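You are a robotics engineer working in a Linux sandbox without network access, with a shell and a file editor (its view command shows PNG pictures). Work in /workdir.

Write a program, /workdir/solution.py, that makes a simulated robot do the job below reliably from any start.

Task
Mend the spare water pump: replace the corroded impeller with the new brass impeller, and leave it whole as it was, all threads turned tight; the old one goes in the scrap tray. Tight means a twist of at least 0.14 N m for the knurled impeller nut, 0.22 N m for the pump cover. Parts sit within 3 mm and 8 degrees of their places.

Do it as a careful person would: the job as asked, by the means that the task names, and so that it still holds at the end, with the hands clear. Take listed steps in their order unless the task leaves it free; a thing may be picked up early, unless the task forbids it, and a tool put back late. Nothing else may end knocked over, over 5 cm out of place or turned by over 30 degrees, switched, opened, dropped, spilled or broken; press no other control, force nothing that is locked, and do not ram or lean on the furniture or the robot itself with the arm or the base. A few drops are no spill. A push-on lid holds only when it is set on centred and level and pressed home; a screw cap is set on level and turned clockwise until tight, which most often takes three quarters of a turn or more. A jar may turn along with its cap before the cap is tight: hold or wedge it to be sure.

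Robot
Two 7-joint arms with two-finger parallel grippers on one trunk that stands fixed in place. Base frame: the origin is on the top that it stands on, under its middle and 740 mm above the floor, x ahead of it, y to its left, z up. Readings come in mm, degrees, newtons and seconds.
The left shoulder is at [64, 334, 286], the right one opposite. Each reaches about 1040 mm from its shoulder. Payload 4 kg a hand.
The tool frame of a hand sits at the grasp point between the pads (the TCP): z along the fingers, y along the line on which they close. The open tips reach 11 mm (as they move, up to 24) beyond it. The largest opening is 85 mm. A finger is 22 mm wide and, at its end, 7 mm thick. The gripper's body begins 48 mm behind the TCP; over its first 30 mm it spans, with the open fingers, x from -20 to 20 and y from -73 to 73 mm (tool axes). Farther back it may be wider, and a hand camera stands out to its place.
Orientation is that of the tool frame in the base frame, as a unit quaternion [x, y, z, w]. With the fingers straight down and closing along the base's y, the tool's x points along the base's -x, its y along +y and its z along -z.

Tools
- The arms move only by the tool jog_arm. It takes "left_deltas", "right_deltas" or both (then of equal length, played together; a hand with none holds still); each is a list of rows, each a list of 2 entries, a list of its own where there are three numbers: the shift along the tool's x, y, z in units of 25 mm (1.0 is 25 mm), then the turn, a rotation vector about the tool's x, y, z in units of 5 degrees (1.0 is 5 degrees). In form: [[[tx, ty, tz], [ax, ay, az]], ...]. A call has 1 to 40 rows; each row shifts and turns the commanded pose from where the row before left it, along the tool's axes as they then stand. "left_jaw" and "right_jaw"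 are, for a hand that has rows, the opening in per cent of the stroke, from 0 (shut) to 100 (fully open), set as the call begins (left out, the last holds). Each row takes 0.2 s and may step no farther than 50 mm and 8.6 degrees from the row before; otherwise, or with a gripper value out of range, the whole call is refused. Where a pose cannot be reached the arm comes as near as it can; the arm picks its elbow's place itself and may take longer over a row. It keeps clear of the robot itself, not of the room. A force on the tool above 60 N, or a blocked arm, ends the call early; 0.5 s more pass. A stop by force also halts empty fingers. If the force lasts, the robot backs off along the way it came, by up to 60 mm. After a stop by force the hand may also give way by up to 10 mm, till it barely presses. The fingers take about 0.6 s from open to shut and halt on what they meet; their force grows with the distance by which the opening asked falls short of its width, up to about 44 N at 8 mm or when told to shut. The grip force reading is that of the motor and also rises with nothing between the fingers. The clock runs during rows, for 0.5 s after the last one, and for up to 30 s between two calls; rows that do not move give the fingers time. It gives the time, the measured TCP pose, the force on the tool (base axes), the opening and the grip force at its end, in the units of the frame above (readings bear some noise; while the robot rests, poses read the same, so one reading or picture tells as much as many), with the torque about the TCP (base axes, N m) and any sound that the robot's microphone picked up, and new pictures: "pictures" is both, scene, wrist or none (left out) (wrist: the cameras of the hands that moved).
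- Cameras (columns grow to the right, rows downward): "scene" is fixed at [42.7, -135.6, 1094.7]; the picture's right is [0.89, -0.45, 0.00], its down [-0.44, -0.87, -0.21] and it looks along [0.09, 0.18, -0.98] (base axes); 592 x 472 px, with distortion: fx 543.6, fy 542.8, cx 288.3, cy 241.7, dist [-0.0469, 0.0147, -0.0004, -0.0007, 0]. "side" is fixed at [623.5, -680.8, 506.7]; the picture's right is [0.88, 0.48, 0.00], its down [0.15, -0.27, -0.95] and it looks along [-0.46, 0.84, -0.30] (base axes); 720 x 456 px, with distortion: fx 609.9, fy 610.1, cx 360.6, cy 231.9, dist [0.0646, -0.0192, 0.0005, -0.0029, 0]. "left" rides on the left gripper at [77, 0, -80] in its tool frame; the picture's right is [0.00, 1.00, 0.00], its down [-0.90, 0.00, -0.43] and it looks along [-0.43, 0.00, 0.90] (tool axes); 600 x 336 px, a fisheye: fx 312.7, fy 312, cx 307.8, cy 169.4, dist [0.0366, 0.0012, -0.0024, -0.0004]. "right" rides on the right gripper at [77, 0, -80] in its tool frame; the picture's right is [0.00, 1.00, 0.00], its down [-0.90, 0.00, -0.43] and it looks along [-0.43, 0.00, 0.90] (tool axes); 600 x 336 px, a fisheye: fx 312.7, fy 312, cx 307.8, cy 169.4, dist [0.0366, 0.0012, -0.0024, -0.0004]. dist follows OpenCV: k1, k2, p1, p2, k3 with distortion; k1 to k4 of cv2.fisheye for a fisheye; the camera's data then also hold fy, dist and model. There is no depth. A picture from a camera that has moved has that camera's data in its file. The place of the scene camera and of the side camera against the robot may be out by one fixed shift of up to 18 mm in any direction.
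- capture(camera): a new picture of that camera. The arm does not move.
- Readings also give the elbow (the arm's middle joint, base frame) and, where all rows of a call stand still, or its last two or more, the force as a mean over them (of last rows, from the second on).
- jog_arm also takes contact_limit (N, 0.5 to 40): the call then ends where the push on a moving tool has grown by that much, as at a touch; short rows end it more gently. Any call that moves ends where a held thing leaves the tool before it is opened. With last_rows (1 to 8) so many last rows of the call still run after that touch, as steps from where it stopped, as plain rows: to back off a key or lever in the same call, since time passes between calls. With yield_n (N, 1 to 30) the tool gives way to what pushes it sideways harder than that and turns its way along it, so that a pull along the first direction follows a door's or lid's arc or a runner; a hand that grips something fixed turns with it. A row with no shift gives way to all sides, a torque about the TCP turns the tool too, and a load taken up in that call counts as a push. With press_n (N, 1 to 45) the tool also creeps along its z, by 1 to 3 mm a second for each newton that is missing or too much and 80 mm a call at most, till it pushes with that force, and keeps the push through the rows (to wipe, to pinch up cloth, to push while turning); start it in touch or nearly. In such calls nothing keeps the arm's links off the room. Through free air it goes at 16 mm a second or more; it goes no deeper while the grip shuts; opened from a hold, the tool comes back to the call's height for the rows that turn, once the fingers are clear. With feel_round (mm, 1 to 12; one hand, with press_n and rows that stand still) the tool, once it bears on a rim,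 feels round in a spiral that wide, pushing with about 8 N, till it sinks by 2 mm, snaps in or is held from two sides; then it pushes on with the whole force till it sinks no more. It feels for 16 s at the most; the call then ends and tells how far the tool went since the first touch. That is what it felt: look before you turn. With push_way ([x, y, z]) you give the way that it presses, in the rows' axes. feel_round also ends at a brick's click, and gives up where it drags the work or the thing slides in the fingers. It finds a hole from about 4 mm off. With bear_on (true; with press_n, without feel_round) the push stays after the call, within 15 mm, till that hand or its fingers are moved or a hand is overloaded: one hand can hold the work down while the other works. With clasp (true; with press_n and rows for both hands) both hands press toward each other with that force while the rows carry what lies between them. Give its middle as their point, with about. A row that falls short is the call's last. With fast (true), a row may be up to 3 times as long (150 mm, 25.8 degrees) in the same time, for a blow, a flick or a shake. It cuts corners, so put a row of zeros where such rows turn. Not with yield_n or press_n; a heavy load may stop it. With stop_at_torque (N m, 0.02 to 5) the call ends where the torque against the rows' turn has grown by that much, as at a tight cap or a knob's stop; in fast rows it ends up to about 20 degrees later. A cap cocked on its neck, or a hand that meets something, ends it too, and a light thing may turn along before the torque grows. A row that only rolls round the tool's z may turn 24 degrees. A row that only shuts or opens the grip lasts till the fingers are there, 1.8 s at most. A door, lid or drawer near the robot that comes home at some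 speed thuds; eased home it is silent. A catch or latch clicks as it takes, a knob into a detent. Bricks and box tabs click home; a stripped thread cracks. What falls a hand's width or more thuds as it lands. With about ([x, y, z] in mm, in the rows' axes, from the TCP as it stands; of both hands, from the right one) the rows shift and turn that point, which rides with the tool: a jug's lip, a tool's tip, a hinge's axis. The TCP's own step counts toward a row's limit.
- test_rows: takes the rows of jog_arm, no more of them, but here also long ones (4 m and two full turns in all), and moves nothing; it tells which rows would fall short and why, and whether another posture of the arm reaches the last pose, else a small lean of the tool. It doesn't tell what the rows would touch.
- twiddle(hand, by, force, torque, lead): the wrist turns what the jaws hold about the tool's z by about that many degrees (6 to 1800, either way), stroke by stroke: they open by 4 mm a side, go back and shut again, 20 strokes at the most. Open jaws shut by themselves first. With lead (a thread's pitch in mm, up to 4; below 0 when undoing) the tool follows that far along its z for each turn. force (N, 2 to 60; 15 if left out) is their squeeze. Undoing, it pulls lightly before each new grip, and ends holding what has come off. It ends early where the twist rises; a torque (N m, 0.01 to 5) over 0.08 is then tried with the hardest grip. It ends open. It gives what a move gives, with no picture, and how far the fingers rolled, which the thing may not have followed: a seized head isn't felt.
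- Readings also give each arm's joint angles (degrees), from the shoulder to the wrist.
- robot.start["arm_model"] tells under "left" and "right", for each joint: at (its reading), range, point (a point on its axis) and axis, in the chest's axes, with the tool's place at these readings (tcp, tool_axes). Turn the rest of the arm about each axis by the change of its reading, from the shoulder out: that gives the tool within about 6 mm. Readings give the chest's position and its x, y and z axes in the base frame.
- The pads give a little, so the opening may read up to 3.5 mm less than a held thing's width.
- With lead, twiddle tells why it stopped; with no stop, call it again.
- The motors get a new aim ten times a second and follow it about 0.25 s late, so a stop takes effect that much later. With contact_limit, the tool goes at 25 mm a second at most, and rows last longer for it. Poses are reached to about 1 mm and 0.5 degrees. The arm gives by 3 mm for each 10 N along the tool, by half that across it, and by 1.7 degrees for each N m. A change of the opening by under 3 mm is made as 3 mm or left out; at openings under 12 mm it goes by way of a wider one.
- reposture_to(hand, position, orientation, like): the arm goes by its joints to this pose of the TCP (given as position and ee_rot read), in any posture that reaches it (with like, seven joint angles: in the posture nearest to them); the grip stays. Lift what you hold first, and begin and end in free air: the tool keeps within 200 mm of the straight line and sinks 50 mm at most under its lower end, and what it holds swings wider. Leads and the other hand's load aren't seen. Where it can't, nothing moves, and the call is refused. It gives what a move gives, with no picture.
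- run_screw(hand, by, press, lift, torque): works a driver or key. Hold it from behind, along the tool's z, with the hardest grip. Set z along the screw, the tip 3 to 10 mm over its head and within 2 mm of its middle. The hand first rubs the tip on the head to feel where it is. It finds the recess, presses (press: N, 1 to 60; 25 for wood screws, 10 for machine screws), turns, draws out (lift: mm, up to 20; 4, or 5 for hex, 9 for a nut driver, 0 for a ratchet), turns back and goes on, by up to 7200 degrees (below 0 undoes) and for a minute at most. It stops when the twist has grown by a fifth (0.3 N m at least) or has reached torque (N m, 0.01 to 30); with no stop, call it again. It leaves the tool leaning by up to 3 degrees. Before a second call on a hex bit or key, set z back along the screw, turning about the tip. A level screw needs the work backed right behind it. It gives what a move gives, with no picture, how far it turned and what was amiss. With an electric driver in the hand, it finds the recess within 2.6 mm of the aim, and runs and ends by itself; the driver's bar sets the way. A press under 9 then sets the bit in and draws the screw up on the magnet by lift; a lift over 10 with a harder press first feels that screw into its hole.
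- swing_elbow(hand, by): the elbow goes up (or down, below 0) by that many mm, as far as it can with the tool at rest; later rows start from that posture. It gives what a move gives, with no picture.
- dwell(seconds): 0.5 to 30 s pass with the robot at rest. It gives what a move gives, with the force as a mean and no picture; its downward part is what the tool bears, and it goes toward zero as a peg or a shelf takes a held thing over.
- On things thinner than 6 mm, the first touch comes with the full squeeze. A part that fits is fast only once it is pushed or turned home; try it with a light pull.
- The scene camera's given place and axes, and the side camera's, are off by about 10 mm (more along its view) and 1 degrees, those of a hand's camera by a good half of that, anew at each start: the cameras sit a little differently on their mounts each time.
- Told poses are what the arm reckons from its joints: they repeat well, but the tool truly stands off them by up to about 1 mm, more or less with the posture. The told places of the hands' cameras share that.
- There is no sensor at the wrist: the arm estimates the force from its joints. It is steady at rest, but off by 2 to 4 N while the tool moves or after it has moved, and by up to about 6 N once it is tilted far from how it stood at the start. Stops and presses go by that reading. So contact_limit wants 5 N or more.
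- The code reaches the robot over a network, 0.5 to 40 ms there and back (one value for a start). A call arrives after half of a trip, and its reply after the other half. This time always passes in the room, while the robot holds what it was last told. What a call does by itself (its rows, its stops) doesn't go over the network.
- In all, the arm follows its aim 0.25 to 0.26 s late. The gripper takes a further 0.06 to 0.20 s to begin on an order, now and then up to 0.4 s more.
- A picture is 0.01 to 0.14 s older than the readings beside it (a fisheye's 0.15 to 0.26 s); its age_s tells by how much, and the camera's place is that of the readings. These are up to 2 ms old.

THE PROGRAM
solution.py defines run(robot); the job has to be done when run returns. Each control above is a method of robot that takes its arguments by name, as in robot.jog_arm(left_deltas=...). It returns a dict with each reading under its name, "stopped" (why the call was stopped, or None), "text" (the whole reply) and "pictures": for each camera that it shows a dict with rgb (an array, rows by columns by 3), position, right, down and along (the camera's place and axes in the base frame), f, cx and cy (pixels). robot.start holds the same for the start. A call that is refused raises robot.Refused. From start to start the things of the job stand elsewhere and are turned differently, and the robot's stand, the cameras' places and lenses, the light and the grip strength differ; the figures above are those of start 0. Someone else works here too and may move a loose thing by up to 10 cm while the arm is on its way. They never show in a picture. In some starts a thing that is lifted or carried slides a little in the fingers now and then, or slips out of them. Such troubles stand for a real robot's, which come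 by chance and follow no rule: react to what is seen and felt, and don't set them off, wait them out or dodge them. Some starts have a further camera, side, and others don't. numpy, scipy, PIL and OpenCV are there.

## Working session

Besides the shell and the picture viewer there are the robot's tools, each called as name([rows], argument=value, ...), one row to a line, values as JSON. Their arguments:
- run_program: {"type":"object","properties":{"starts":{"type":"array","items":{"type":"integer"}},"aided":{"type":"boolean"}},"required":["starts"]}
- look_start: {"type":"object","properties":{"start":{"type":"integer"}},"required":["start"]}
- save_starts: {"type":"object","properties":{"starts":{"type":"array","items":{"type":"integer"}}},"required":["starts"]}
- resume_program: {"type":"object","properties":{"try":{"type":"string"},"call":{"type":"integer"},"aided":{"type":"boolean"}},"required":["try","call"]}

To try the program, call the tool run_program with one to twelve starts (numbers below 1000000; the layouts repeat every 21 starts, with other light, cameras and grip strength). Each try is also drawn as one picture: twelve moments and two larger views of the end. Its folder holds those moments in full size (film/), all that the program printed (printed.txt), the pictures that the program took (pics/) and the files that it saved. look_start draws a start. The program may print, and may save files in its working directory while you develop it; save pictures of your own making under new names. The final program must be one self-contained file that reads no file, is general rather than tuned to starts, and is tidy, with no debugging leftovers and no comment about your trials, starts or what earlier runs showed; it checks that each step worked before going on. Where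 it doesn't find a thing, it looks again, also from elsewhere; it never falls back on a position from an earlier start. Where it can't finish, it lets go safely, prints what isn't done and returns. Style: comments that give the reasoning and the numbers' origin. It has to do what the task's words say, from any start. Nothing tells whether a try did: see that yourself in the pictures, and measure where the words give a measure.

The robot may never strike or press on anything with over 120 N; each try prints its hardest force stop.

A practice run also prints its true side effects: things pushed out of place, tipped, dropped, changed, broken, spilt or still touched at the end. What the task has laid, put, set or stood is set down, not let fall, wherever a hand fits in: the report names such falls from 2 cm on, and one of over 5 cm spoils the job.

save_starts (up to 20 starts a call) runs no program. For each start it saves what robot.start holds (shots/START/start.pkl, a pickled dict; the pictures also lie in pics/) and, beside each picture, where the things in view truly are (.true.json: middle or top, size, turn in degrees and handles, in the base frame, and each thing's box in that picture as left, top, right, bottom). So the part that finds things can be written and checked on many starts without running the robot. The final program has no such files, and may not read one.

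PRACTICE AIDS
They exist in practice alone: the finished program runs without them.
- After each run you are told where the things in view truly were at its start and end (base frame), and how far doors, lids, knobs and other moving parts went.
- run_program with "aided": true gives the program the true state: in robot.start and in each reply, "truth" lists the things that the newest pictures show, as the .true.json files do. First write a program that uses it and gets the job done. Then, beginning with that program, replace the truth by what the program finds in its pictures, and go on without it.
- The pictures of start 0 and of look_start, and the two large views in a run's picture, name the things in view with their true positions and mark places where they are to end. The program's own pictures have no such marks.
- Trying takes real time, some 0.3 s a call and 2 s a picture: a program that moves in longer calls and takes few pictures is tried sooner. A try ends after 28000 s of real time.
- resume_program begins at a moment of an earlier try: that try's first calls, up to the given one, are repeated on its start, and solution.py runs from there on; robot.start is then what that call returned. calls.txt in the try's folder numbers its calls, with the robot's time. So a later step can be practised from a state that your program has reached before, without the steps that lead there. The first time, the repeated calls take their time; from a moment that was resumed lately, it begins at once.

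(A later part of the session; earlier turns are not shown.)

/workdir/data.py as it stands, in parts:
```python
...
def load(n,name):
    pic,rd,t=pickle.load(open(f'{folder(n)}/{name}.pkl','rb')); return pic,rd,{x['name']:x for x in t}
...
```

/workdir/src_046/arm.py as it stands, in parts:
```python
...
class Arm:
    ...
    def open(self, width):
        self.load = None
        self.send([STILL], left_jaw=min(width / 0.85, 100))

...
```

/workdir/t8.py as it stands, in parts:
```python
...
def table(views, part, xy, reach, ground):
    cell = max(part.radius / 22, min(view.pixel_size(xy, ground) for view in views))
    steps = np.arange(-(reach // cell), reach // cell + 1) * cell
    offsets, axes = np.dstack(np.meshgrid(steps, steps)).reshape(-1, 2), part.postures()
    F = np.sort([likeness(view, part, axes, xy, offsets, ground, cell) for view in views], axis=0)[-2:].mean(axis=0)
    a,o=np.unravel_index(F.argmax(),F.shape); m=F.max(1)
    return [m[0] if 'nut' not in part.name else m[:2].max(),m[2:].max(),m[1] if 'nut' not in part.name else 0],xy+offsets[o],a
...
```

```bash
cd /workdir && sed -n 420,780p src/job.py
```

```text
    def lead(self, views, part, xy, reach, ground, propped=False):
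        """A lead on a lost part, as `posture` gives it. A wrong one fits by up to 0.5, so what speaks against it
        is taken off: the table was not seen bare there, something fitted as well before, another part lies there."""
        fit, xy, axis, _ = posture(views, part, xy, reach, ground, part.postures(propped))
        if fit > 0.3 and not self.table.bare[self.table.cell(xy)]:
            before = posture(self.before, part, xy, 3, ground, [axis])[0]
            fit -= (0.05 if self.may_lean(part, xy) else 0.15) + max(before - 0.2, 0)
        others = [(other.place, other.radius) for other in self.parts if not other.in_pump and other is not part]
        taken = any(apart(xy, place) < radius for place, radius in others + [(self.axis, PUMP_RADIUS)])
        return fit - 0.05 * propped - taken, xy, axis, ground  # of so many more tilts, one fits a little better

    def find_part(self, part, *given):
        """Finds a part on the table, however it lies, unless a given lead is better. Each view is searched
        on its own, and the best leads are then judged by all views."""
        def merit(lead):  # a miss there costs as much as being 500 from where the part was last
            return lead[0] - 0.1 * self.missed(lead[1]) - 0.0002 * apart(lead[1], part.place)

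        views, leads, found = [], [], []
        for view in self.tour([part.place]):
            views.append(view)
            leads += [self.lead([view], part, xy, 20, self.grounds(xy)[0])
                      for xy in self.table.suspects(view, part) if apart(xy, self.axis) < 380]
            leads = sorted(leads, key=merit)[-8:]
            found = [self.lead(views, part, xy, 10, ground) for _, xy, _, _ in leads for ground in self.grounds(xy)]
            found.sort(key=merit)
            found += [self.lead(views, part, xy, 10, ground, propped=True)
                      for _, xy, _, ground in found[-3:] if self.may_lean(part, xy) and part is not self.nut]
            found += given
            if len(views) > 1 and any(merit(lead) > 0.65 for lead in found):
                self.leave()
                break
        best = max((lead for lead in found if lead[0] > 0.3), key=merit, default=None)
        if not best or merit(best) < 0.2 or len(self.misses) > TRIES:
            raise Trouble(f"the {part.name} is nowhere to be seen")
        self.note(part, min(views, key=lambda view: apart(view.place, best[1])), *best[1:])

    def recover(self, part):
        """Finds a part that has slipped, been missed or been moved. It may have dropped back into the pump."""
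        self.over_pump(HIGH)
        self.arm.open(85)
        views = []
        for yaw in np.linspace(*self.yaws, 3):
            self.over_pump(HIGH + 15, yaw)
            views.append(self.look())
        # A part on its seat fits by 0.7 or more, the head without it by 0.5 at most.
        part.in_pump = fit_on_seat(views, part, self.axis) > 0.58 and self.missed(self.axis, 8) < 2
        if not part.in_pump:
            fit, *lie = posture_in_head(views, part, self.axis)
            self.find_part(part, (fit + 0.2 * part.vanes, *lie))  # vanes blur the outline by that much

    # ----- taking and laying

    def grasp(self, hold, depth):
        """Goes so far along the fingers, and shuts them. If their tips land, the part stands higher than thought."""
        arm, part = self.arm, hold.part
        if arm.slide(depth * arm.aim_axes[:, 2]):
            arm.travel([backed(arm.pose, 2 + tips(hold.width) - tips(hold.jaw))])
        arm.grip(hold)
        part.laid = False
        part.yaw += wrap(arm.yaw - part.yaw, 45)  # the pads turn it until they lie on its flats
        self.twist = arm.yaw - part.yaw

    def pick(self, part):
        """Takes a part from where it lies. It is looked at from close by first, since it may have been
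        moved. If look after look shows it lying differently, it is in none of its usual postures."""
        arm, doubts = self.arm, 0
        while not part.propped and doubts + self.missed(part.place) < 4:
            way, hold = self.route_to(part) or (None, None)
            seen, place, axis = False, part.place, part.axis
            if way:
                arm.open(hold.jaw)
                self.set_out(way)
                seen = self.spot(part)
                turn = wrap(part.yaw - arm.yaw, 45)
                # The route holds for a small change only.
                as_thought = apart(part.place, place) < 8 and part.axis @ axis > 0.95
                if seen and as_thought and abs(turn) < (20 if part.tilted else 8):
                    arm.travel([backed(hold.pose(part.place, part.ground, arm.yaw + turn, arm.lean), part.standoff)])
                    return self.grasp(hold, part.standoff)
                self.leave()
            doubts = doubts + 1 if seen else 0
            if not seen:
                self.misses.append((place, arm.yaw, 0))
                self.recover(part)
                if part.in_pump:
                    return self.take_out(part)
        return self.fish(part)

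    def fish(self, part):
        """Takes a part that lies propped up. One more view would not tell its tilt, so a light pull is the check."""
        arm, routes = self.arm, [self.route_round, self.route_to]
        if part.propped and part is not self.nut and self.missed(part.place) < 3:
            on_edge = part.ground > HEAD and abs(part.axis[2]) < 0.4 and part is not self.cover
            routes = [self.route_to_disc if on_edge else self.route_to, self.route_round]
        way, hold = next(filter(None, (route(part) for route in routes)), (None, None))
        if not way:
            raise Trouble(f"the hand cannot get at the {part.name}")
        arm.open(hold.jaw)
        self.set_out(way)
        arm.settle()
        arm.travel(way[-1:])
        self.grasp(hold, part.standoff)
        if arm.slide(20 * UP):
            arm.load = None
            raise Slip(f"the fingers caught something other than the {part.name}")

    def take_out(self, part):
        """Takes a part off the pump, unscrewing it if need be."""
        arm, hold = self.arm, Hold.on(part)
        arm.open(hold.jaw)
        self.over_pump(HIGH, self.yaws[0] if part.turns else self.pump_yaw(part.yaw, 45))
        arm.settle()
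        foot = part.seat + part.loose * part.turns * part.pitch
        self.over_pump(foot + part.top + tips(0) + 12)
        self.grasp(hold, arm.aim[2] - foot - part.grip)
        if part.turns:
            self.unscrew(part)
        elif part is self.diffuser:
            part.seat_yaw = part.yaw
        if arm.slide_to(hold.carry - 12, step=5):
            arm.load = None
            raise Slip("what the fingers hold is stuck on the pump")
        part.in_pump, part.place, part.axis, part.ground = False, self.axis, UP, 0

    def take(self, part):
        if part.in_pump:
            self.take_out(part)
        elif not self.arm.load:
            self.pick(part)

    def lay(self, xy, ground, lean, chosen=False):
        """Sets the held part down there, and sees that it stays. False, and the part kept, if there is
        no way or something is under it."""
        arm, hold, part = self.arm, self.arm.load, self.arm.load.part
        choices = [(hold, yaw, lean) for yaw in self.yaws_at(xy, arm.yaw)]
        way, _ = self.route(choices, xy, ground, chosen) or (None, None)
        if not way:
            return False
        self.set_out(way)
        # It may have slid in the fingers by up to 12, so from 18 up it goes straight down, so as not to skid.
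        # A part that is held askew may hang lower yet.
        landed = not arm.slide(backed(way[-1], -part.standoff)[0] + 18 * UP - arm.aim) or hold.askew
        if landed:
            arm.slide(-38 * UP)
            arm.open(hold.jaw)
            part.place, part.ground, part.yaw, part.laid = xy, ground, arm.yaw - self.twist, True
            part.axis = max(part.postures(), key=lambda axis: axis @ arm.axes @ hold.axis)
        arm.travel(way[-1:])
        if landed:
            seen = self.spot(part)
            self.leave()
            if not seen:
                self.find_part(part)
        return landed

    def lay_aside(self):
        """Lays the held part on bare table."""
        hold, part = self.arm.load, self.arm.load.part
        for lean in hold.leans:
            for xy in islice(self.table.spots(self.things(but=part), part.radius, self.arm.place), 25):
                if self.lay(xy, 0, lean, chosen=True):
                    return
        raise Trouble(f"there is no room to lay the {part.name}")

    def seat(self, part):
        """Lowers the held part into the pump and lets go. False, and the part kept, if it does not go in."""
        arm, hold = self.arm, self.arm.load
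        rest = part.seat + part.turns * part.pitch + part.grip

        def is_in():  # a part that misses stops at least 4 too high
            return arm.place[2] < rest + 2

        self.leave()
        arm.settle()
        self.over_pump(hold.carry - 10, arm.yaw if part.turns else self.pump_yaw(part.seat_yaw + self.twist, 90))
        arm.slide_to(rest - 7, force=10)
        felt = not is_in()
        if felt:
            arm.press([STILL] * 2, press_n=8, feel_round=4)
        if not is_in() and part.square:  # on the shaft but turned a little: rock it by 10 degrees each way
            arm.press([[[0, 0, 0], [0, 0, 0.4 * way]] for way in [1] * 5 + [-1] * 10 + [1] * 5], press_n=6)
        if part is self.nut and arm.place[2] < rest - 4:  # upside down, it passes over the thread without catching
            hold.axis = -hold.axis
        part.in_pump = is_in() and hold.straight
        if part.in_pump:
            arm.open(hold.jaw)
        if felt:
            arm.come_free(hold.carry)
        if felt or not part.in_pump:
            self.over_pump(hold.carry)
        return part.in_pump

    # ----- threads

    def regrip(self, part, yaw, turns_off):
        """Takes a new hold on a threaded part that is so many turns from tight."""
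        hold = Hold.on(part)
        self.arm.open(hold.jaw)
        self.arm.roll(yaw)
        self.over_pump(part.seat + part.grip + part.pitch * np.clip(turns_off, 0, part.turns))
        self.arm.grip(hold)

    def unscrew(self, part):
        """Strokes anticlockwise, from a grip at the stroke's start, until a light pull lifts the part.
        The arm's give takes up the rise within a stroke."""
        arm, (low, high) = self.arm, self.yaws
        turned = part.loose * part.turns
        while turned < part.turns + 3:
            self.feel_axis()
            arm.roll(high)
            self.feel_axis()
            self.refine_axis()
            turned += (high - low) / 360
            if turned > part.turns - 0.3:
                part.loose = True
                if not arm.slide(8 * UP, step=2):
                    self.twist = arm.yaw - part.yaw
                    return
            self.regrip(part, low, turned)
        raise Trouble(f"the {part.name} does not come off")

    def screw_on(self, part):
        """Strokes clockwise until the part is tight. False if it never is.

        The full grip is the torque limiter: at 0.5 N m on the nut and 1 N m on the cover, well over what
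        is asked, the flats begin to prise the fingers apart. The opening shows that far more surely than
        the noisy torque reading does, so both are asked for, in steps of 6 degrees near the thread's end."""
        arm, (low, high) = self.arm, self.yaws
        turned, start = 0, arm.yaw  # the first grip is on the flats that it was brought by
        while turned < part.turns + 2:
            self.regrip(part, start, part.turns - turned)
            arm.move(arm.aim - (0.5 + part.pitch * (start - low) / 360) * UP)  # a light push all through the stroke
            arm.roll(max(start - 360 * max(part.turns - 0.2 - turned, 0), low))
            narrowest, twist = arm.width, 0
            while arm.yaw > low + 1:
                arm.roll(max(arm.yaw - 6, low))
                narrowest, twist = min(narrowest, arm.width), max(twist, arm.read["left_ft_torque"][2])
                if arm.width > narrowest + 0.5 and twist > 2 * part.tight:
                    print(f"The {part.name} is tight: {twist:.2f} N m.")
                    return True
            turned, start = turned + (start - low) / 360, high
        return False

    def stands_home(self, part):
        """Feels the height of a part's top with the shut fingertips: a cocked one jams tight too high."""
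        arm, top = self.arm, part.seat + part.top + tips(0)
        arm.open(arm.load.jaw)
        self.over_pump(top + 10)
        arm.open(0)
        home = arm.slide_to(top - 6, step=2) and arm.place[2] < top + 2
        self.over_pump(top + 10)
        return home

    # ----- the steps

    def put_aside(self, part):
        """Done once the part has been set down on the table. One that fell there is taken up again, for
        what was made out from afar may be something else, and the part still in the pump's head."""
        if part.laid and not (part.ground or part.propped):
            return True
        self.take(part)
        self.lay_aside()
        return False

    def scrap(self, part):
        """Done once the part has been set down and seen within the tray, whose sides are 47 from its middle."""
        self.find_tray()
        if part.laid and apart(part.place, self.tray) < 35:
            return True
        self.take(part)
        if not any(self.lay(self.tray, TRAY_FLOOR, lean) for lean in self.arm.load.leans):
            self.lay_aside()
        return False

    def check_scrap(self):
        self.misses = []
        self.find_part(self.old)
        self.persist(self.scrap, self.old)

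    def refit(self, part):
        """Done once the part has gone down to its seat and, if it has a thread, is tight."""
        self.take(part)
        if part.propped or not self.arm.load.straight or not self.seat(part):  # a new, straight grip is needed
            self.lay_aside()
            return False
        home = not part.turns or (self.screw_on(part) and self.stands_home(part))
        self.arm.open(Hold.on(part).jaw)
        self.over_pump(HIGH)
        return home

    def persist(self, attempt, part):
        """Makes an attempt until it says that it is done."""
        arm, lost, self.misses = self.arm, False, []
        for _ in range(TRIES):
            try:
                self.get_back()
                if lost:
                    self.recover(part)
                    lost = False
                if attempt(part):
                    return
            except Slip as slip:
                print(f"Looking again: {slip}.")
                arm.take_measured()
                if not arm.load:
                    self.misses.append(arm.pose)
                arm.open(arm.width + 2 * Hold.room)
                part.place, part.in_pump, lost = arm.place[:2], False, True
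            except Blocked as block:
                print(f"Trying another way: {block}.")
                self.shut += self.way[-1:]
        raise Trouble(f"{TRIES} tries with the {part.name} have failed")

    def steps(self):
        """As (name, method, its arguments)."""
        return [
            ("fold the right arm away", self.fold_right_arm),
            ("find the pump", self.find_pump),
            ("look round the table", self.map_table),
            ("find the scrap tray", self.find_tray),
            ("find the brass impeller", self.find_impeller),
            ("unscrew the cover", self.persist, self.put_aside, self.cover),
            ("lift out the diffuser ring", self.persist, self.put_aside, self.diffuser),
            ("unscrew the nut", self.persist, self.put_aside, self.nut),
            ("find the shaft", self.find_shaft),
            ("put the corroded impeller in the scrap tray", self.persist, self.scrap, self.old),
            ("fit the brass impeller", self.persist, self.refit, self.new),
            ("screw the nut tight", self.persist, self.refit, self.nut),
            ("put the diffuser ring back", self.persist, self.refit, self.diffuser),
            ("screw the cover tight", self.persist, self.refit, self.cover),
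            ("see that the corroded impeller is still in the tray", self.check_scrap),
            ("lift the hand clear", self.over_pump, SURVEY)]

    def let_go(self):
        """Sets down what is held on whatever is under it, and goes up."""
        arm = self.arm
        arm.take_measured()
        if arm.load:
            arm.slide_to(0)
            arm.open(arm.load.jaw)
        self.get_back()
        arm.slide_to(max(arm.aim[2], SURVEY))


def run(robot):
    job = Job(robot)
    steps = job.steps()
    for done, (_, step, *arguments) in enumerate(steps):
        try:
            step(*arguments)
        except (Trouble, robot.Refused) as trouble:
            print(f"Stopped: {trouble}. Not done: {'; '.join(name for name, *_ in steps[done:])}.")
            try:
                job.let_go()
            except (Trouble, robot.Refused) as further:
                print(f"The hand could not be cleared: {further}.")
            return
    print("The pump is mended.")
```

```bash
cd /workdir && cat src/hook.py build.sh x_resume.py x_r1.py x_r2.py x_r3.py
```

```text
# ======================= DEV HOOK (not in the final program) =======================
import functools, pickle, time, traceback
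_L = open('log.txt', 'w'); _T = {}; _N = {'reach': 0, 'look': 0}; _J = []; _NOTE = []; _CHEAT = False
np.set_printoptions(precision=1, suppress=True, linewidth=200)
_NAMES = {'pump cover': 'pump cover', 'diffuser ring': 'diffuser ring', 'impeller nut': 'knurled impeller nut', 'corroded impeller': 'corroded impeller', 'brass impeller': 'new brass impeller'}
def _log(*a): print(*a, file=_L, flush=True)
def _truth(r):
    for t in r.get('truth') or []: _T[t['name']] = t
def _true(part):
    t = _T.get(_NAMES[part.name]); return t and (np.array(t['centre']), t.get('yaw'), t.get('tilt'))
def _belief(p): return f"{p.place} g{p.ground} tilt {np.degrees(np.arccos(p.axis[2])):.0f} yaw {p.yaw:.0f}"
_send = Arm.send
def _send2(self, rows, **o):
    try: return _send(self, rows, **o)
    finally:
        r = self.read; _truth(r); heard = [l for l in r['text'].split('\n') if 'heard' in l]
        _log(f"    t={r['time_s']:.1f} n={len(rows)} {o} p={self.place} d={self.place - self.aim} yaw={self.yaw:.0f} lean={self.lean} F={r['left_ft_force']} Tz={r['left_ft_torque'][2]} w={r['left_width']} g={r['left_finger_force']}", 'J=%s E=%s' % (np.round(r['left_joint angles']).astype(int).tolist(), r['left_elbow'][2]) if len(rows) > 6 else '', (r['stopped'] or '')[:150], *heard)
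        for l in r['text'].split('\n'):
            if 'out of reach' in l: _log('    REACH', l[:300])
        if heard: _NOTE.append(f"t={r['time_s']:.0f} {heard[0][7:30]}")
        if 'feel_round' in o or 'press_n' in o: _NOTE.append(f"t={r['time_s']:.0f} {'feel' if 'feel_round' in o else 'rock'} {self.load and self.load.part.name[:8]} z={self.place[2]}")
Arm.send = _send2
class _Rec:
    def __init__(s, r): s._r = r; s._f = open('calls.pkl', 'wb'); pickle.dump(dict(r.start), s._f)
    def __getattr__(s, n):
        f = getattr(s._r, n)
        if n in ('start', 'Refused'): return f
        def g(**k):
            try: r = f(**k)
            except s._r.Refused as e: pickle.dump((n, k, str(e)), s._f); s._f.flush(); raise
            pickle.dump((n, k, {a: b for a, b in r.items() if a != 'truth'}), s._f); s._f.flush(); return r
        return g
class _Proxy:
    def __init__(s, r): s._r = _Rec(r)
    def __getattr__(s, n): return getattr(s._r, n)
    def test_rows(s, **k):
        _N['reach'] += 1; r = s._r.test_rows(**k); t = r['text']
        _WHY.append('ok' if 'every row is in reach' in t else 'arm' if 'other arm' in t else 'body' if "robot's body" in t else 'joint' if 'at its end' in t else 'other'); _TXT[:] = [t]
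        return r
_WHY = []; _TXT = []
def _look(self):
    self.arm.settle()
    r = self.robot.capture(camera='left'); _truth(r); _N['look'] += 1
    view = View(r['pictures']['left'], self.mount, self.shift)
    for side in (-1, 1): view.hide(self.arm.finger(side))
    state = dict(fingers=[self.arm.finger(s) for s in (-1, 1)], shift=self.shift, axis=self.axis, tray=self.tray, yaws=self.yaws, t=self.arm.read['time_s'], misses=list(self.misses), truth=dict(_T),
                 parts={p.name: {k: v for k, v in vars(p).items() if k in ('place', 'axis', 'ground', 'yaw', 'in_pump', 'loose', 'seat_yaw')} for p in self.parts})
    pickle.dump((view.picture, self.mount, self.arm.pose, r.get('truth'), list(_J), state), open(f"look{_N['look']:03d}.pkl", 'wb'))
    _log('    LOOK', _N['look'])
    if self.table: self.table.add(view)
    return view
Job.look = _look
_posture = posture
def posture(views, part, xy, reach, *a, **k):
    out = _posture(views, part, xy, reach, *a, **k)
    if _J and _J[-1].startswith('spot'): _log('    FIT %.2f' % out[0], out[1:])
    return out
def _wrong(part):
    t = _true(part)
    if not t or part.in_pump: return False
    cls = lambda tilt: 0 if tilt < 40 else 1 if tilt < 150 else 0 if part.name == 'impeller nut' else 2
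    return apart(part.place, t[0]) > 8 or cls(t[2]) != cls(np.degrees(np.arccos(part.axis[2])))
def _wrap(name):
    f = getattr(Job, name)
    @functools.wraps(f)
    def g(self, *a, **k):
        part = next((x for x in a if isinstance(x, Part)), self.arm.load and self.arm.load.part); n = _N['reach']; t0 = time.process_time()
        _J.append(name + (':' + part.name if part else ''))
        if name not in ('route', 'straighten'): _log('>' * len(_J), _J[-1], f"t={self.arm.read['time_s']:.0f}")
        try:
            out = f(self, *a, **k)
            if name == 'route': _log('    ROUTE', a[1], 'slant', a[0][0][0].slant, out and (out[1].slant, out[1].width, len(out[0]), out[0][-1]), 'tests', {w: _WHY[n:].count(w) for w in set(_WHY[n:])})
            elif name in ('sight_pump', 'unscrew'): _log('    AXIS', out, self.axis, np.round(self.mount, 2).tolist(), self.yaws, _true(self.cover))
            elif name == 'find_shaft': _log('    SHAFT', self.old.yaw - 22.5, _true(self.old))
            elif name == 'find_tray': _log('    TRAY', self.tray, _T.get('scrap tray', {}).get('centre'))
            elif name in ('find_part', 'spot', 'recover'):
                bad = out is not False and _wrong(part)
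                _log('    PART', out, _belief(part), part.in_pump, 'true', _true(part), 'WRONG' * int(bad), f'cpu {time.process_time() - t0:.1f}')
                if bad and name != 'recover': _NOTE.append(f"t={self.arm.read['time_s']:.0f} WRONG {_J[-1][:14]}")
                if bad and _CHEAT and name == 'find_part':
                    t = _true(part); part.place = t[0][:2]; part.ground = 0
            elif out is not None: _log('    =', name, out)
            if out is False and name in ('seat', 'spot', 'screw_on', 'stands_home', 'sight_pump'): _NOTE.append(f"t={self.arm.read['time_s']:.0f} FALSE {_J[-1][:16]}")
            return out
        except Exception as e:
            _log('    !!', name, repr(e)); raise
        finally: _J.pop()
    setattr(Job, name, g)
for _n in 'find_pump sight_pump find_tray find_impeller find_part spot find_shaft route straighten pick fish lay_aside take_out recover unscrew screw_on stands_home seat put_aside scrap refit let_go'.split(): _wrap(_n)
_run = run
def run(robot):
    _truth(robot.start); box = []; init = Job.__init__
    def init2(self, r): init(self, r); box.append(self)
    Job.__init__ = init2
    try: _run(_Proxy(robot))
    except Exception: print(traceback.format_exc()[-600:]); _log(traceback.format_exc())
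    print(f"t={box[0].arm.read['time_s']:.0f}", _N, *_NOTE[:14], sep=' | ')
#!/bin/sh
# build.sh [dev [extra.py]] -> solution.py
cd /workdir
cat src/head.py src/see.py src/arm.py src/job.py > solution.py
[ "$1" = dev ] && cat src/hook.py >> solution.py
[ -n "$2" ] && cat "$2" >> solution.py
python3 -c "import ast;ast.parse(open('solution.py').read())" && wc -l solution.py

# ---- resume helper (dev only)
class _Start:
    def __init__(s, r):
        s._r = r; s.start = dict(r.start); s.start['pictures'] = dict(r.capture(camera='scene')['pictures'])
    def __getattr__(s, n): return getattr(s._r, n)
def _resumed(robot, axis, yaws, tray, mount):
    J = Job(_Proxy(_Start(robot))); J.axis, J.yaws, J.tray, J.mount = np.array(axis, float), yaws, np.array(tray, float), np.array(mount); return J
_WATCH = []
_send3 = Arm.send
def _send4(self, rows, **o):
    try: return _send3(self, rows, **o)
    finally:
        if _WATCH: _log('      TRUE', _true(_WATCH[0]))
Arm.send = _send4

# ---- resume helper (dev only)
class _Start:
    def __init__(s, r):
        s._r = r; s.start = dict(r.start); s.start['arm_model'] = {'left': {'at': [45.54, 19.05, 2.77, 54.29, -0.97, 106.67, 136.8], 'range': [[-175.0, 175.0], [-126.0, 126.0], [-175.0, 175.0], [2.0, 145.0], [-175.0, 175.0], [-117.0, 117.0], [-175.0, 175.0]], 'point': [[60.0, 330.0, -128.3], [63.8, 333.8, 0.0], [116.5, 289.2, 198.9], [160.2, 235.5, 397.7], [301.4, 94.2, 457.4], [375.3, 24.6, 487.8], [375.1, 24.4, 320.4]], 'axis': [[0.0, 0.0, -1.0], [0.7138, 0.7004, 0.0], [0.2286, -0.233, 0.9452], [0.681, 0.7321, 0.0158], [0.6983, -0.6557, 0.2871], [0.6846, 0.7289, -0.0005], [-0.0001, -0.0006, -1.0]], 'slides': [False, False, False, False, False, False, False], 'tcp': [375.1, 24.3, 178.3], 'tool_axes': [[-1.0, 0.0001, 0.0001], [0.0001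, 1.0, -0.0006], [-0.0001, -0.0006, -1.0]]}, 'right': {'at': [81.72, -9.99, 45.9, 81.85, 7.45, 105.02, 145.6], 'range': [[-175.0, 175.0], [-126.0, 126.0], [-175.0, 175.0], [2.0, 145.0], [-175.0, 175.0], [-117.0, 117.0], [-175.0, 175.0]], 'point': [[60.0, -330.0, -128.3], [65.3, -330.8, 0.0], [66.4, -367.8, 207.2], [57.4, -398.8, 415.2], [219.9, -280.2, 470.0], [304.3, -222.4, 497.5], [304.2, -222.3, 330.0]], 'axis': [[0.0, 0.0, 1.0], [-0.9896, 0.144, 0.0], [0.025, 0.1717, -0.9848], [-0.5868, 0.8001, 0.1246], [-0.7976, -0.5447, -0.2592], [-0.5638, 0.8259, -0.0006], [-0.0003, 0.0005, 1.0]], 'slides': [False, False, False, False, False, False, False], 'tcp': [304.3, -222.4, 188.0], 'tool_axes': [[-1.0, 0.0015, -0.0003], [0.0015, 1.0, -0.0005], [0.0003, -0.0005, -1.0]]}}
        s.start['pictures'] = dict(r.capture(camera='scene')['pictures'])
    def __getattr__(s, n): return getattr(s._r, n)
def _resumed(robot, axis, yaws, tray):
    J = Job(_Proxy(_Start(robot))); J.axis, J.yaws, J.tray = np.array(axis, float), yaws, np.array(tray, float); return J
def run(robot):
    print(robot.start['text'][:900]); print(list(robot.start))
    J = _resumed(robot, (150, -130), (-187.5, 37.5), (130, 60)); arm = J.arm
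    def tr():
        r = robot.capture(camera='left'); _truth(r); print(arm.place, arm.read['left_ft_force'], arm.width, _true(J.cover))
    tr()
    print(arm.slide(8 * UP, step=2)); tr()
    print(arm.slide(8 * UP, step=2)); tr()
    print(arm.slide(8 * UP, step=2, force=14)); tr()
    print(arm.slide(8 * UP, step=2, force=25)); tr()

# ---- resume helper (dev only)
class _Start:
    def __init__(s, r):
        s._r = r; s.start = dict(r.start); s.start['pictures'] = dict(r.capture(camera='scene')['pictures'])
    def __getattr__(s, n): return getattr(s._r, n)
def _resumed(robot, axis, yaws, tray, mount):
    J = Job(_Proxy(_Start(robot))); J.axis, J.yaws, J.tray, J.mount = np.array(axis, float), yaws, np.array(tray, float), np.array(mount); return J
_WATCH = []
_send3 = Arm.send
def _send4(self, rows, **o):
    try: return _send3(self, rows, **o)
    finally:
        if _WATCH: _log('      TRUE', _true(_WATCH[0]))
Arm.send = _send4
def run(robot):
    global TRIES
    J = _resumed(robot, (20, -200), (-15, 75), (210, -180), [2.57, 0.2, 9.3, -0.65, 0.48, 0.17]); arm = J.arm
    J.table = Table(J.axis, [(0, 0), J.right_base]); arm.open(85); J.over_pump(SURVEY, 30); J.home = arm.read; J.over_pump(HIGH); J.map_table()
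    J.old.in_pump, J.old.place, J.old.ground = False, J.tray, 4; J.new.in_pump = True
    c = J.cover; c.in_pump, c.loose, c.place = False, True, np.array([-150., -260]); _WATCH.append(c)
    J.table.bare |= J.table.under([(c.place, 48)], 25)
    J.find_part(c); TRIES = 3
    try: J.persist(J.refit, c)
    except Trouble as e: print(e)
    print(_N, *_NOTE, sep=' | ')

# ---- resume helper (dev only)
class _Start:
    def __init__(s, r):
        s._r = r; s.start = dict(r.start); s.start['pictures'] = dict(r.capture(camera='scene')['pictures'])
    def __getattr__(s, n): return getattr(s._r, n)
def _resumed(robot, axis, yaws, tray, mount):
    J = Job(_Proxy(_Start(robot))); J.axis, J.yaws, J.tray, J.mount = np.array(axis, float), yaws, np.array(tray, float), np.array(mount); return J
_WATCH = []
_send3 = Arm.send
def _send4(self, rows, **o):
    try: return _send3(self, rows, **o)
    finally:
        if _WATCH: _log('      TRUE', _true(_WATCH[0]))
Arm.send = _send4
def run(robot):
    J = _resumed(robot, (20, -200), (-15, 75), (210, -180), [2.57, 0.2, 9.3, -0.65, 0.48, 0.17]); arm = J.arm
    J.table = Table(J.axis, [(0, 0), J.right_base]); arm.open(85); J.over_pump(SURVEY, 30); J.home = arm.read; J.over_pump(HIGH); J.map_table()
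    J.old.in_pump, J.old.place, J.old.ground = False, J.tray, 4; J.new.in_pump = True
    c = J.cover; c.in_pump, c.loose, c.place, c.axis = False, True, np.array([-159., -260]), -UP
    J.table.bare |= J.table.under([(c.place, 48)], 25); J.table.bare |= J.table.under([((174, -321), 26)], 20)
    pickle.dump((J.table.bare, J.things(but=c)), open('table.pkl', 'wb'))
    def test(xy, rest, jaw_hold):
        low = backed(rest, 90); hub = np.r_[J.axis, 258]
        return arm.reaches((hub, np.clip(rest[1], *J.yaws), 0), (np.r_[low[0][:2], 258], *low[1:]), low, backed(rest, -5))
    things = J.things(but=c); known = J.table.known(J.things())
    spots = list(islice(J.table.spots(things, c.radius, c.place), 25)); print(np.round(spots).tolist())
    yaws = np.arange(-285, 91, 15)
    side = np.r_[bearing(c.tilts[1])[1], 0, bearing(c.tilts[1])[0]]
    for xy in spots[:14:2]:
        print(xy)
        for name, take, lean in (('rim-160 lay34', -20, 34), ('rim-160 lay17', -20, 17), ('rim160 lay-34', 20, -34), ('rim160 lay-17', 20, -17), ('hub take 38', 0, 38), ('hub take-38', 0, -38)):
            hold = Hold.on(c, -UP, 0, take) if take else Hold.on(c, side * [np.sign(lean), 1, 1], 0, lean); row = ''
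            for yaw in yaws:
                rest = hold.pose(xy, 0, yaw, lean); gap = clearance(hold.sweep([backed(rest, 90), rest], True), things)
                row += '#' if gap < 2 else ('o' if known(hold.balls(rest)[-2]) else 'u') if test(xy, rest, hold) else '.'
            print(' ', f'{name:14}', row)
```

```bash
cd /workdir && ls runs | tail -8; ls runs/050*; cat runs/050*/printed.txt | head -70; sed -n '/^class Table/,$p' src/see.py
```

```text
046_start1010
046_start1011
047_start1001
047_start1003
047_start1007
048_start1001
049_start1003
050_start1003
calls.pkl
calls.txt
film
film.png
log.txt
look001.pkl
look002.pkl
look003.pkl
look004.pkl
pics
printed.txt
solution.py
table.pkl
[[-160.0, -240.0], [-150.0, -180.0], [-150.0, -140.0], [-140.0, -270.0], [-170.0, -110.0], [-120.0, -160.0], [-120.0, -300.0], [-100.0, -330.0], [-130.0, -110.0], [-160.0, 120.0], [300.0, -300.0], [180.0, -320.0]]
[-160. -240.]
  rim-160 lay34  ...............#######o...
  rim-160 lay17  oouuu..........######oo...
  rim160 lay-34  .......######.............
  rim160 lay-17  .....u.oooo##oooooo.......
  hub take 38    ................########..
  hub take-38    ....########..............
[-150. -140.]
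  rim-160 lay34  .............#######......
  rim-160 lay17  ...........oo######o......
  rim160 lay-34  .....######...............
  rim160 lay-17  oooooooo####..............
  hub take 38    ..............########....
  hub take-38    ..########................
[-170. -110.]
  rim-160 lay34  ..............#####.......
  rim-160 lay17  ..........uoooo###o.......
  rim160 lay-34  .....#####................
  rim160 lay-17  uuuuuuuooo................
  hub take 38    ...............######.....
  hub take-38    ...######.................
[-120. -300.]
  rim-160 lay34  ................#######o..
  rim-160 lay17  oo..............#######o..
  rim160 lay-34  .........######...........
  rim160 lay-17  ...........#####uuu.......
  hub take 38    ##...............#########
  hub take-38    .....#########............
[-130. -110.]
  rim-160 lay34  ............#######.......
  rim-160 lay17  .......uuuoo#######.......
  rim160 lay-34  ....#######...............
  rim160 lay-17  ooooooo####...............
  hub take 38    .............#########....
  hub take-38    .#########...............#
[ 300. -300.]
  rim-160 lay34  .....#...............uuooo
  rim-160 lay17  .....................uuooo
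  rim160 lay-34  ...........uuuuoo.........
  rim160 lay-17  ..........................
  hub take 38    ...##.................uuoo
  hub take-38    .........oooooo...........
class Table:
    """A map of where the table round the pump has been seen bare."""
    COUNT, CELL = 160, 2.5  # 400 to each side

    def __init__(self, middle, feet):
        self.middle, self.places = middle, middle + grid(self.COUNT, self.CELL)
        self.bare = np.zeros(self.places.shape[:2], bool)
        # The hand gets no nearer than 100 to where the robot stands, and a part may stray by 100.
        self.crowded = np.maximum(200 - np.min([apart(self.places, foot) for foot in feet], axis=0), 0)

    def read(self, view):
        """What a view shows well, and what of that is bare: it has no edges, and the hue of most of the wood
        near the pump. The bounds are as wide as grain and soft shadows make the wood vary."""
        colour, seen = view.plan(self.middle, 0, self.COUNT, self.CELL)
        seen &= apart(self.places, view.place) < 1.2 * view.place[2]  # a flat glance sees under things
        r, g, b = cv2.split(cv2.GaussianBlur(colour, (0, 0), 1.2))
        red, green, light = r - b, g - (r + b) / 2, (r + g + b) / 3
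        wood = seen & (red > 0.28) & (apart(self.places, self.middle) < 260)
        if wood.sum() < 300:  # less than a palm of it, too little to judge its hue by
            return seen, np.zeros_like(seen)
        even = np.hypot(cv2.Sobel(light, -1, 1, 0), cv2.Sobel(light, -1, 0, 1)) / 8 < 0.07
        alike = (np.abs(red - np.median(red[wood])) < 0.17) & (np.abs(green - np.median(green[wood])) < 0.05)
        return seen, seen & even & alike

    def add(self, view):
        self.bare |= self.read(view)[1]

    def suspects(self, view, part):
        """The middles of the squares of 40 by 40 in which a view shows some of the part's colour."""
        colour, _ = view.plan(self.middle, 0, self.COUNT, self.CELL)
        seen, bare = self.read(view)
        share = ndimage.uniform_filter((seen & ~bare & part.colour(*cv2.split(colour))).astype(float), 16)
        return self.places[::16, ::16][share[::16, ::16] > 0.02]

    def cell(self, places):
        steps = np.round((np.asarray(places)[..., :2] - self.middle) / self.CELL) + self.COUNT
        return tuple(np.clip(steps, 0, 2 * self.COUNT).astype(int).T[::-1])

    def under(self, things, margin):
        return np.any([apart(self.places, xy) < radius + margin for xy, radius, *_ in things], axis=0)

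    def patches(self):
        """What is bare, without specks and slivers."""
        return ndimage.binary_opening(self.bare, iterations=3)

    def room(self, ground):
        """For each cell, how far that ground reaches all round it."""
        return ndimage.distance_transform_edt(np.pad(ground, 1))[1:-1, 1:-1] * self.CELL

    def spots(self, things, radius, near):
        """Places to lay a part, 35 or more apart: those with room for the fingers as well first, and the nearer."""
        room, places = self.room(self.patches() & ~self.under(things, 0))[::4, ::4], self.places[::4, ::4]
        merit = np.minimum(room, radius + 35) - 0.1 * apart(places, near) - 0.3 * self.crowded[::4, ::4]
        merit[room < max(radius + 12, 38)] = -np.inf  # 38: the open fingers round the smallest parts
        while np.isfinite(merit.max()):
            best = places[np.unravel_index(merit.argmax(), merit.shape)]
            yield best
            merit[apart(places, best) < 35] = -np.inf

    def known(self, things):
        """A test for places that are 30 inside bare table or known things, so that nothing tall stands there."""
        room = self.room(self.patches() | self.under(things, 30))
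        return lambda places: np.all(room[self.cell(places)] > 30)


# ---------------------------------------------------------------------------------------------------------- moving
```

```bash
cd /workdir && cat > t47.py <<'E'
import pickle, numpy as np, cv2
bare, things = pickle.load(open('runs/050_start1003/table.pkl','rb'))
print(bare.shape, things)
img = np.dstack([bare*200]*3).astype(np.uint8)
img = cv2.resize(img,(642,642),interpolation=cv2.INTER_NEAREST)
from PIL import Image
f = Image.open('runs/046_start1003/film.png'); print(f.size)
cv2.imwrite('v/m.png', img)
E
python3 t47.py; ls runs/046_start1003 runs/046_start1003/film
```

```text
(321, 321) [(array([  20., -200.]), 53, 0, 150), (array([  20., -200.]), 76, 58, 150), (array([  20., -200.]), 48, 150, 198), (array([ 210., -180.]), 60, 0, 22), (array([ 210., -180.]), 26, 0, 28)]
(1280, 1000)
runs/046_start1003:
calls.txt
film
film.png
pics
printed.txt
solution.py

runs/046_start1003/film:
00_0s.png
01_49s.png
02_85s.png
03_133s.png
04_220s.png
05_313s.png
06_480s.png
07_636s.png
08_784s.png
09_964s.png
10_1128s.png
11_1387s.png
```

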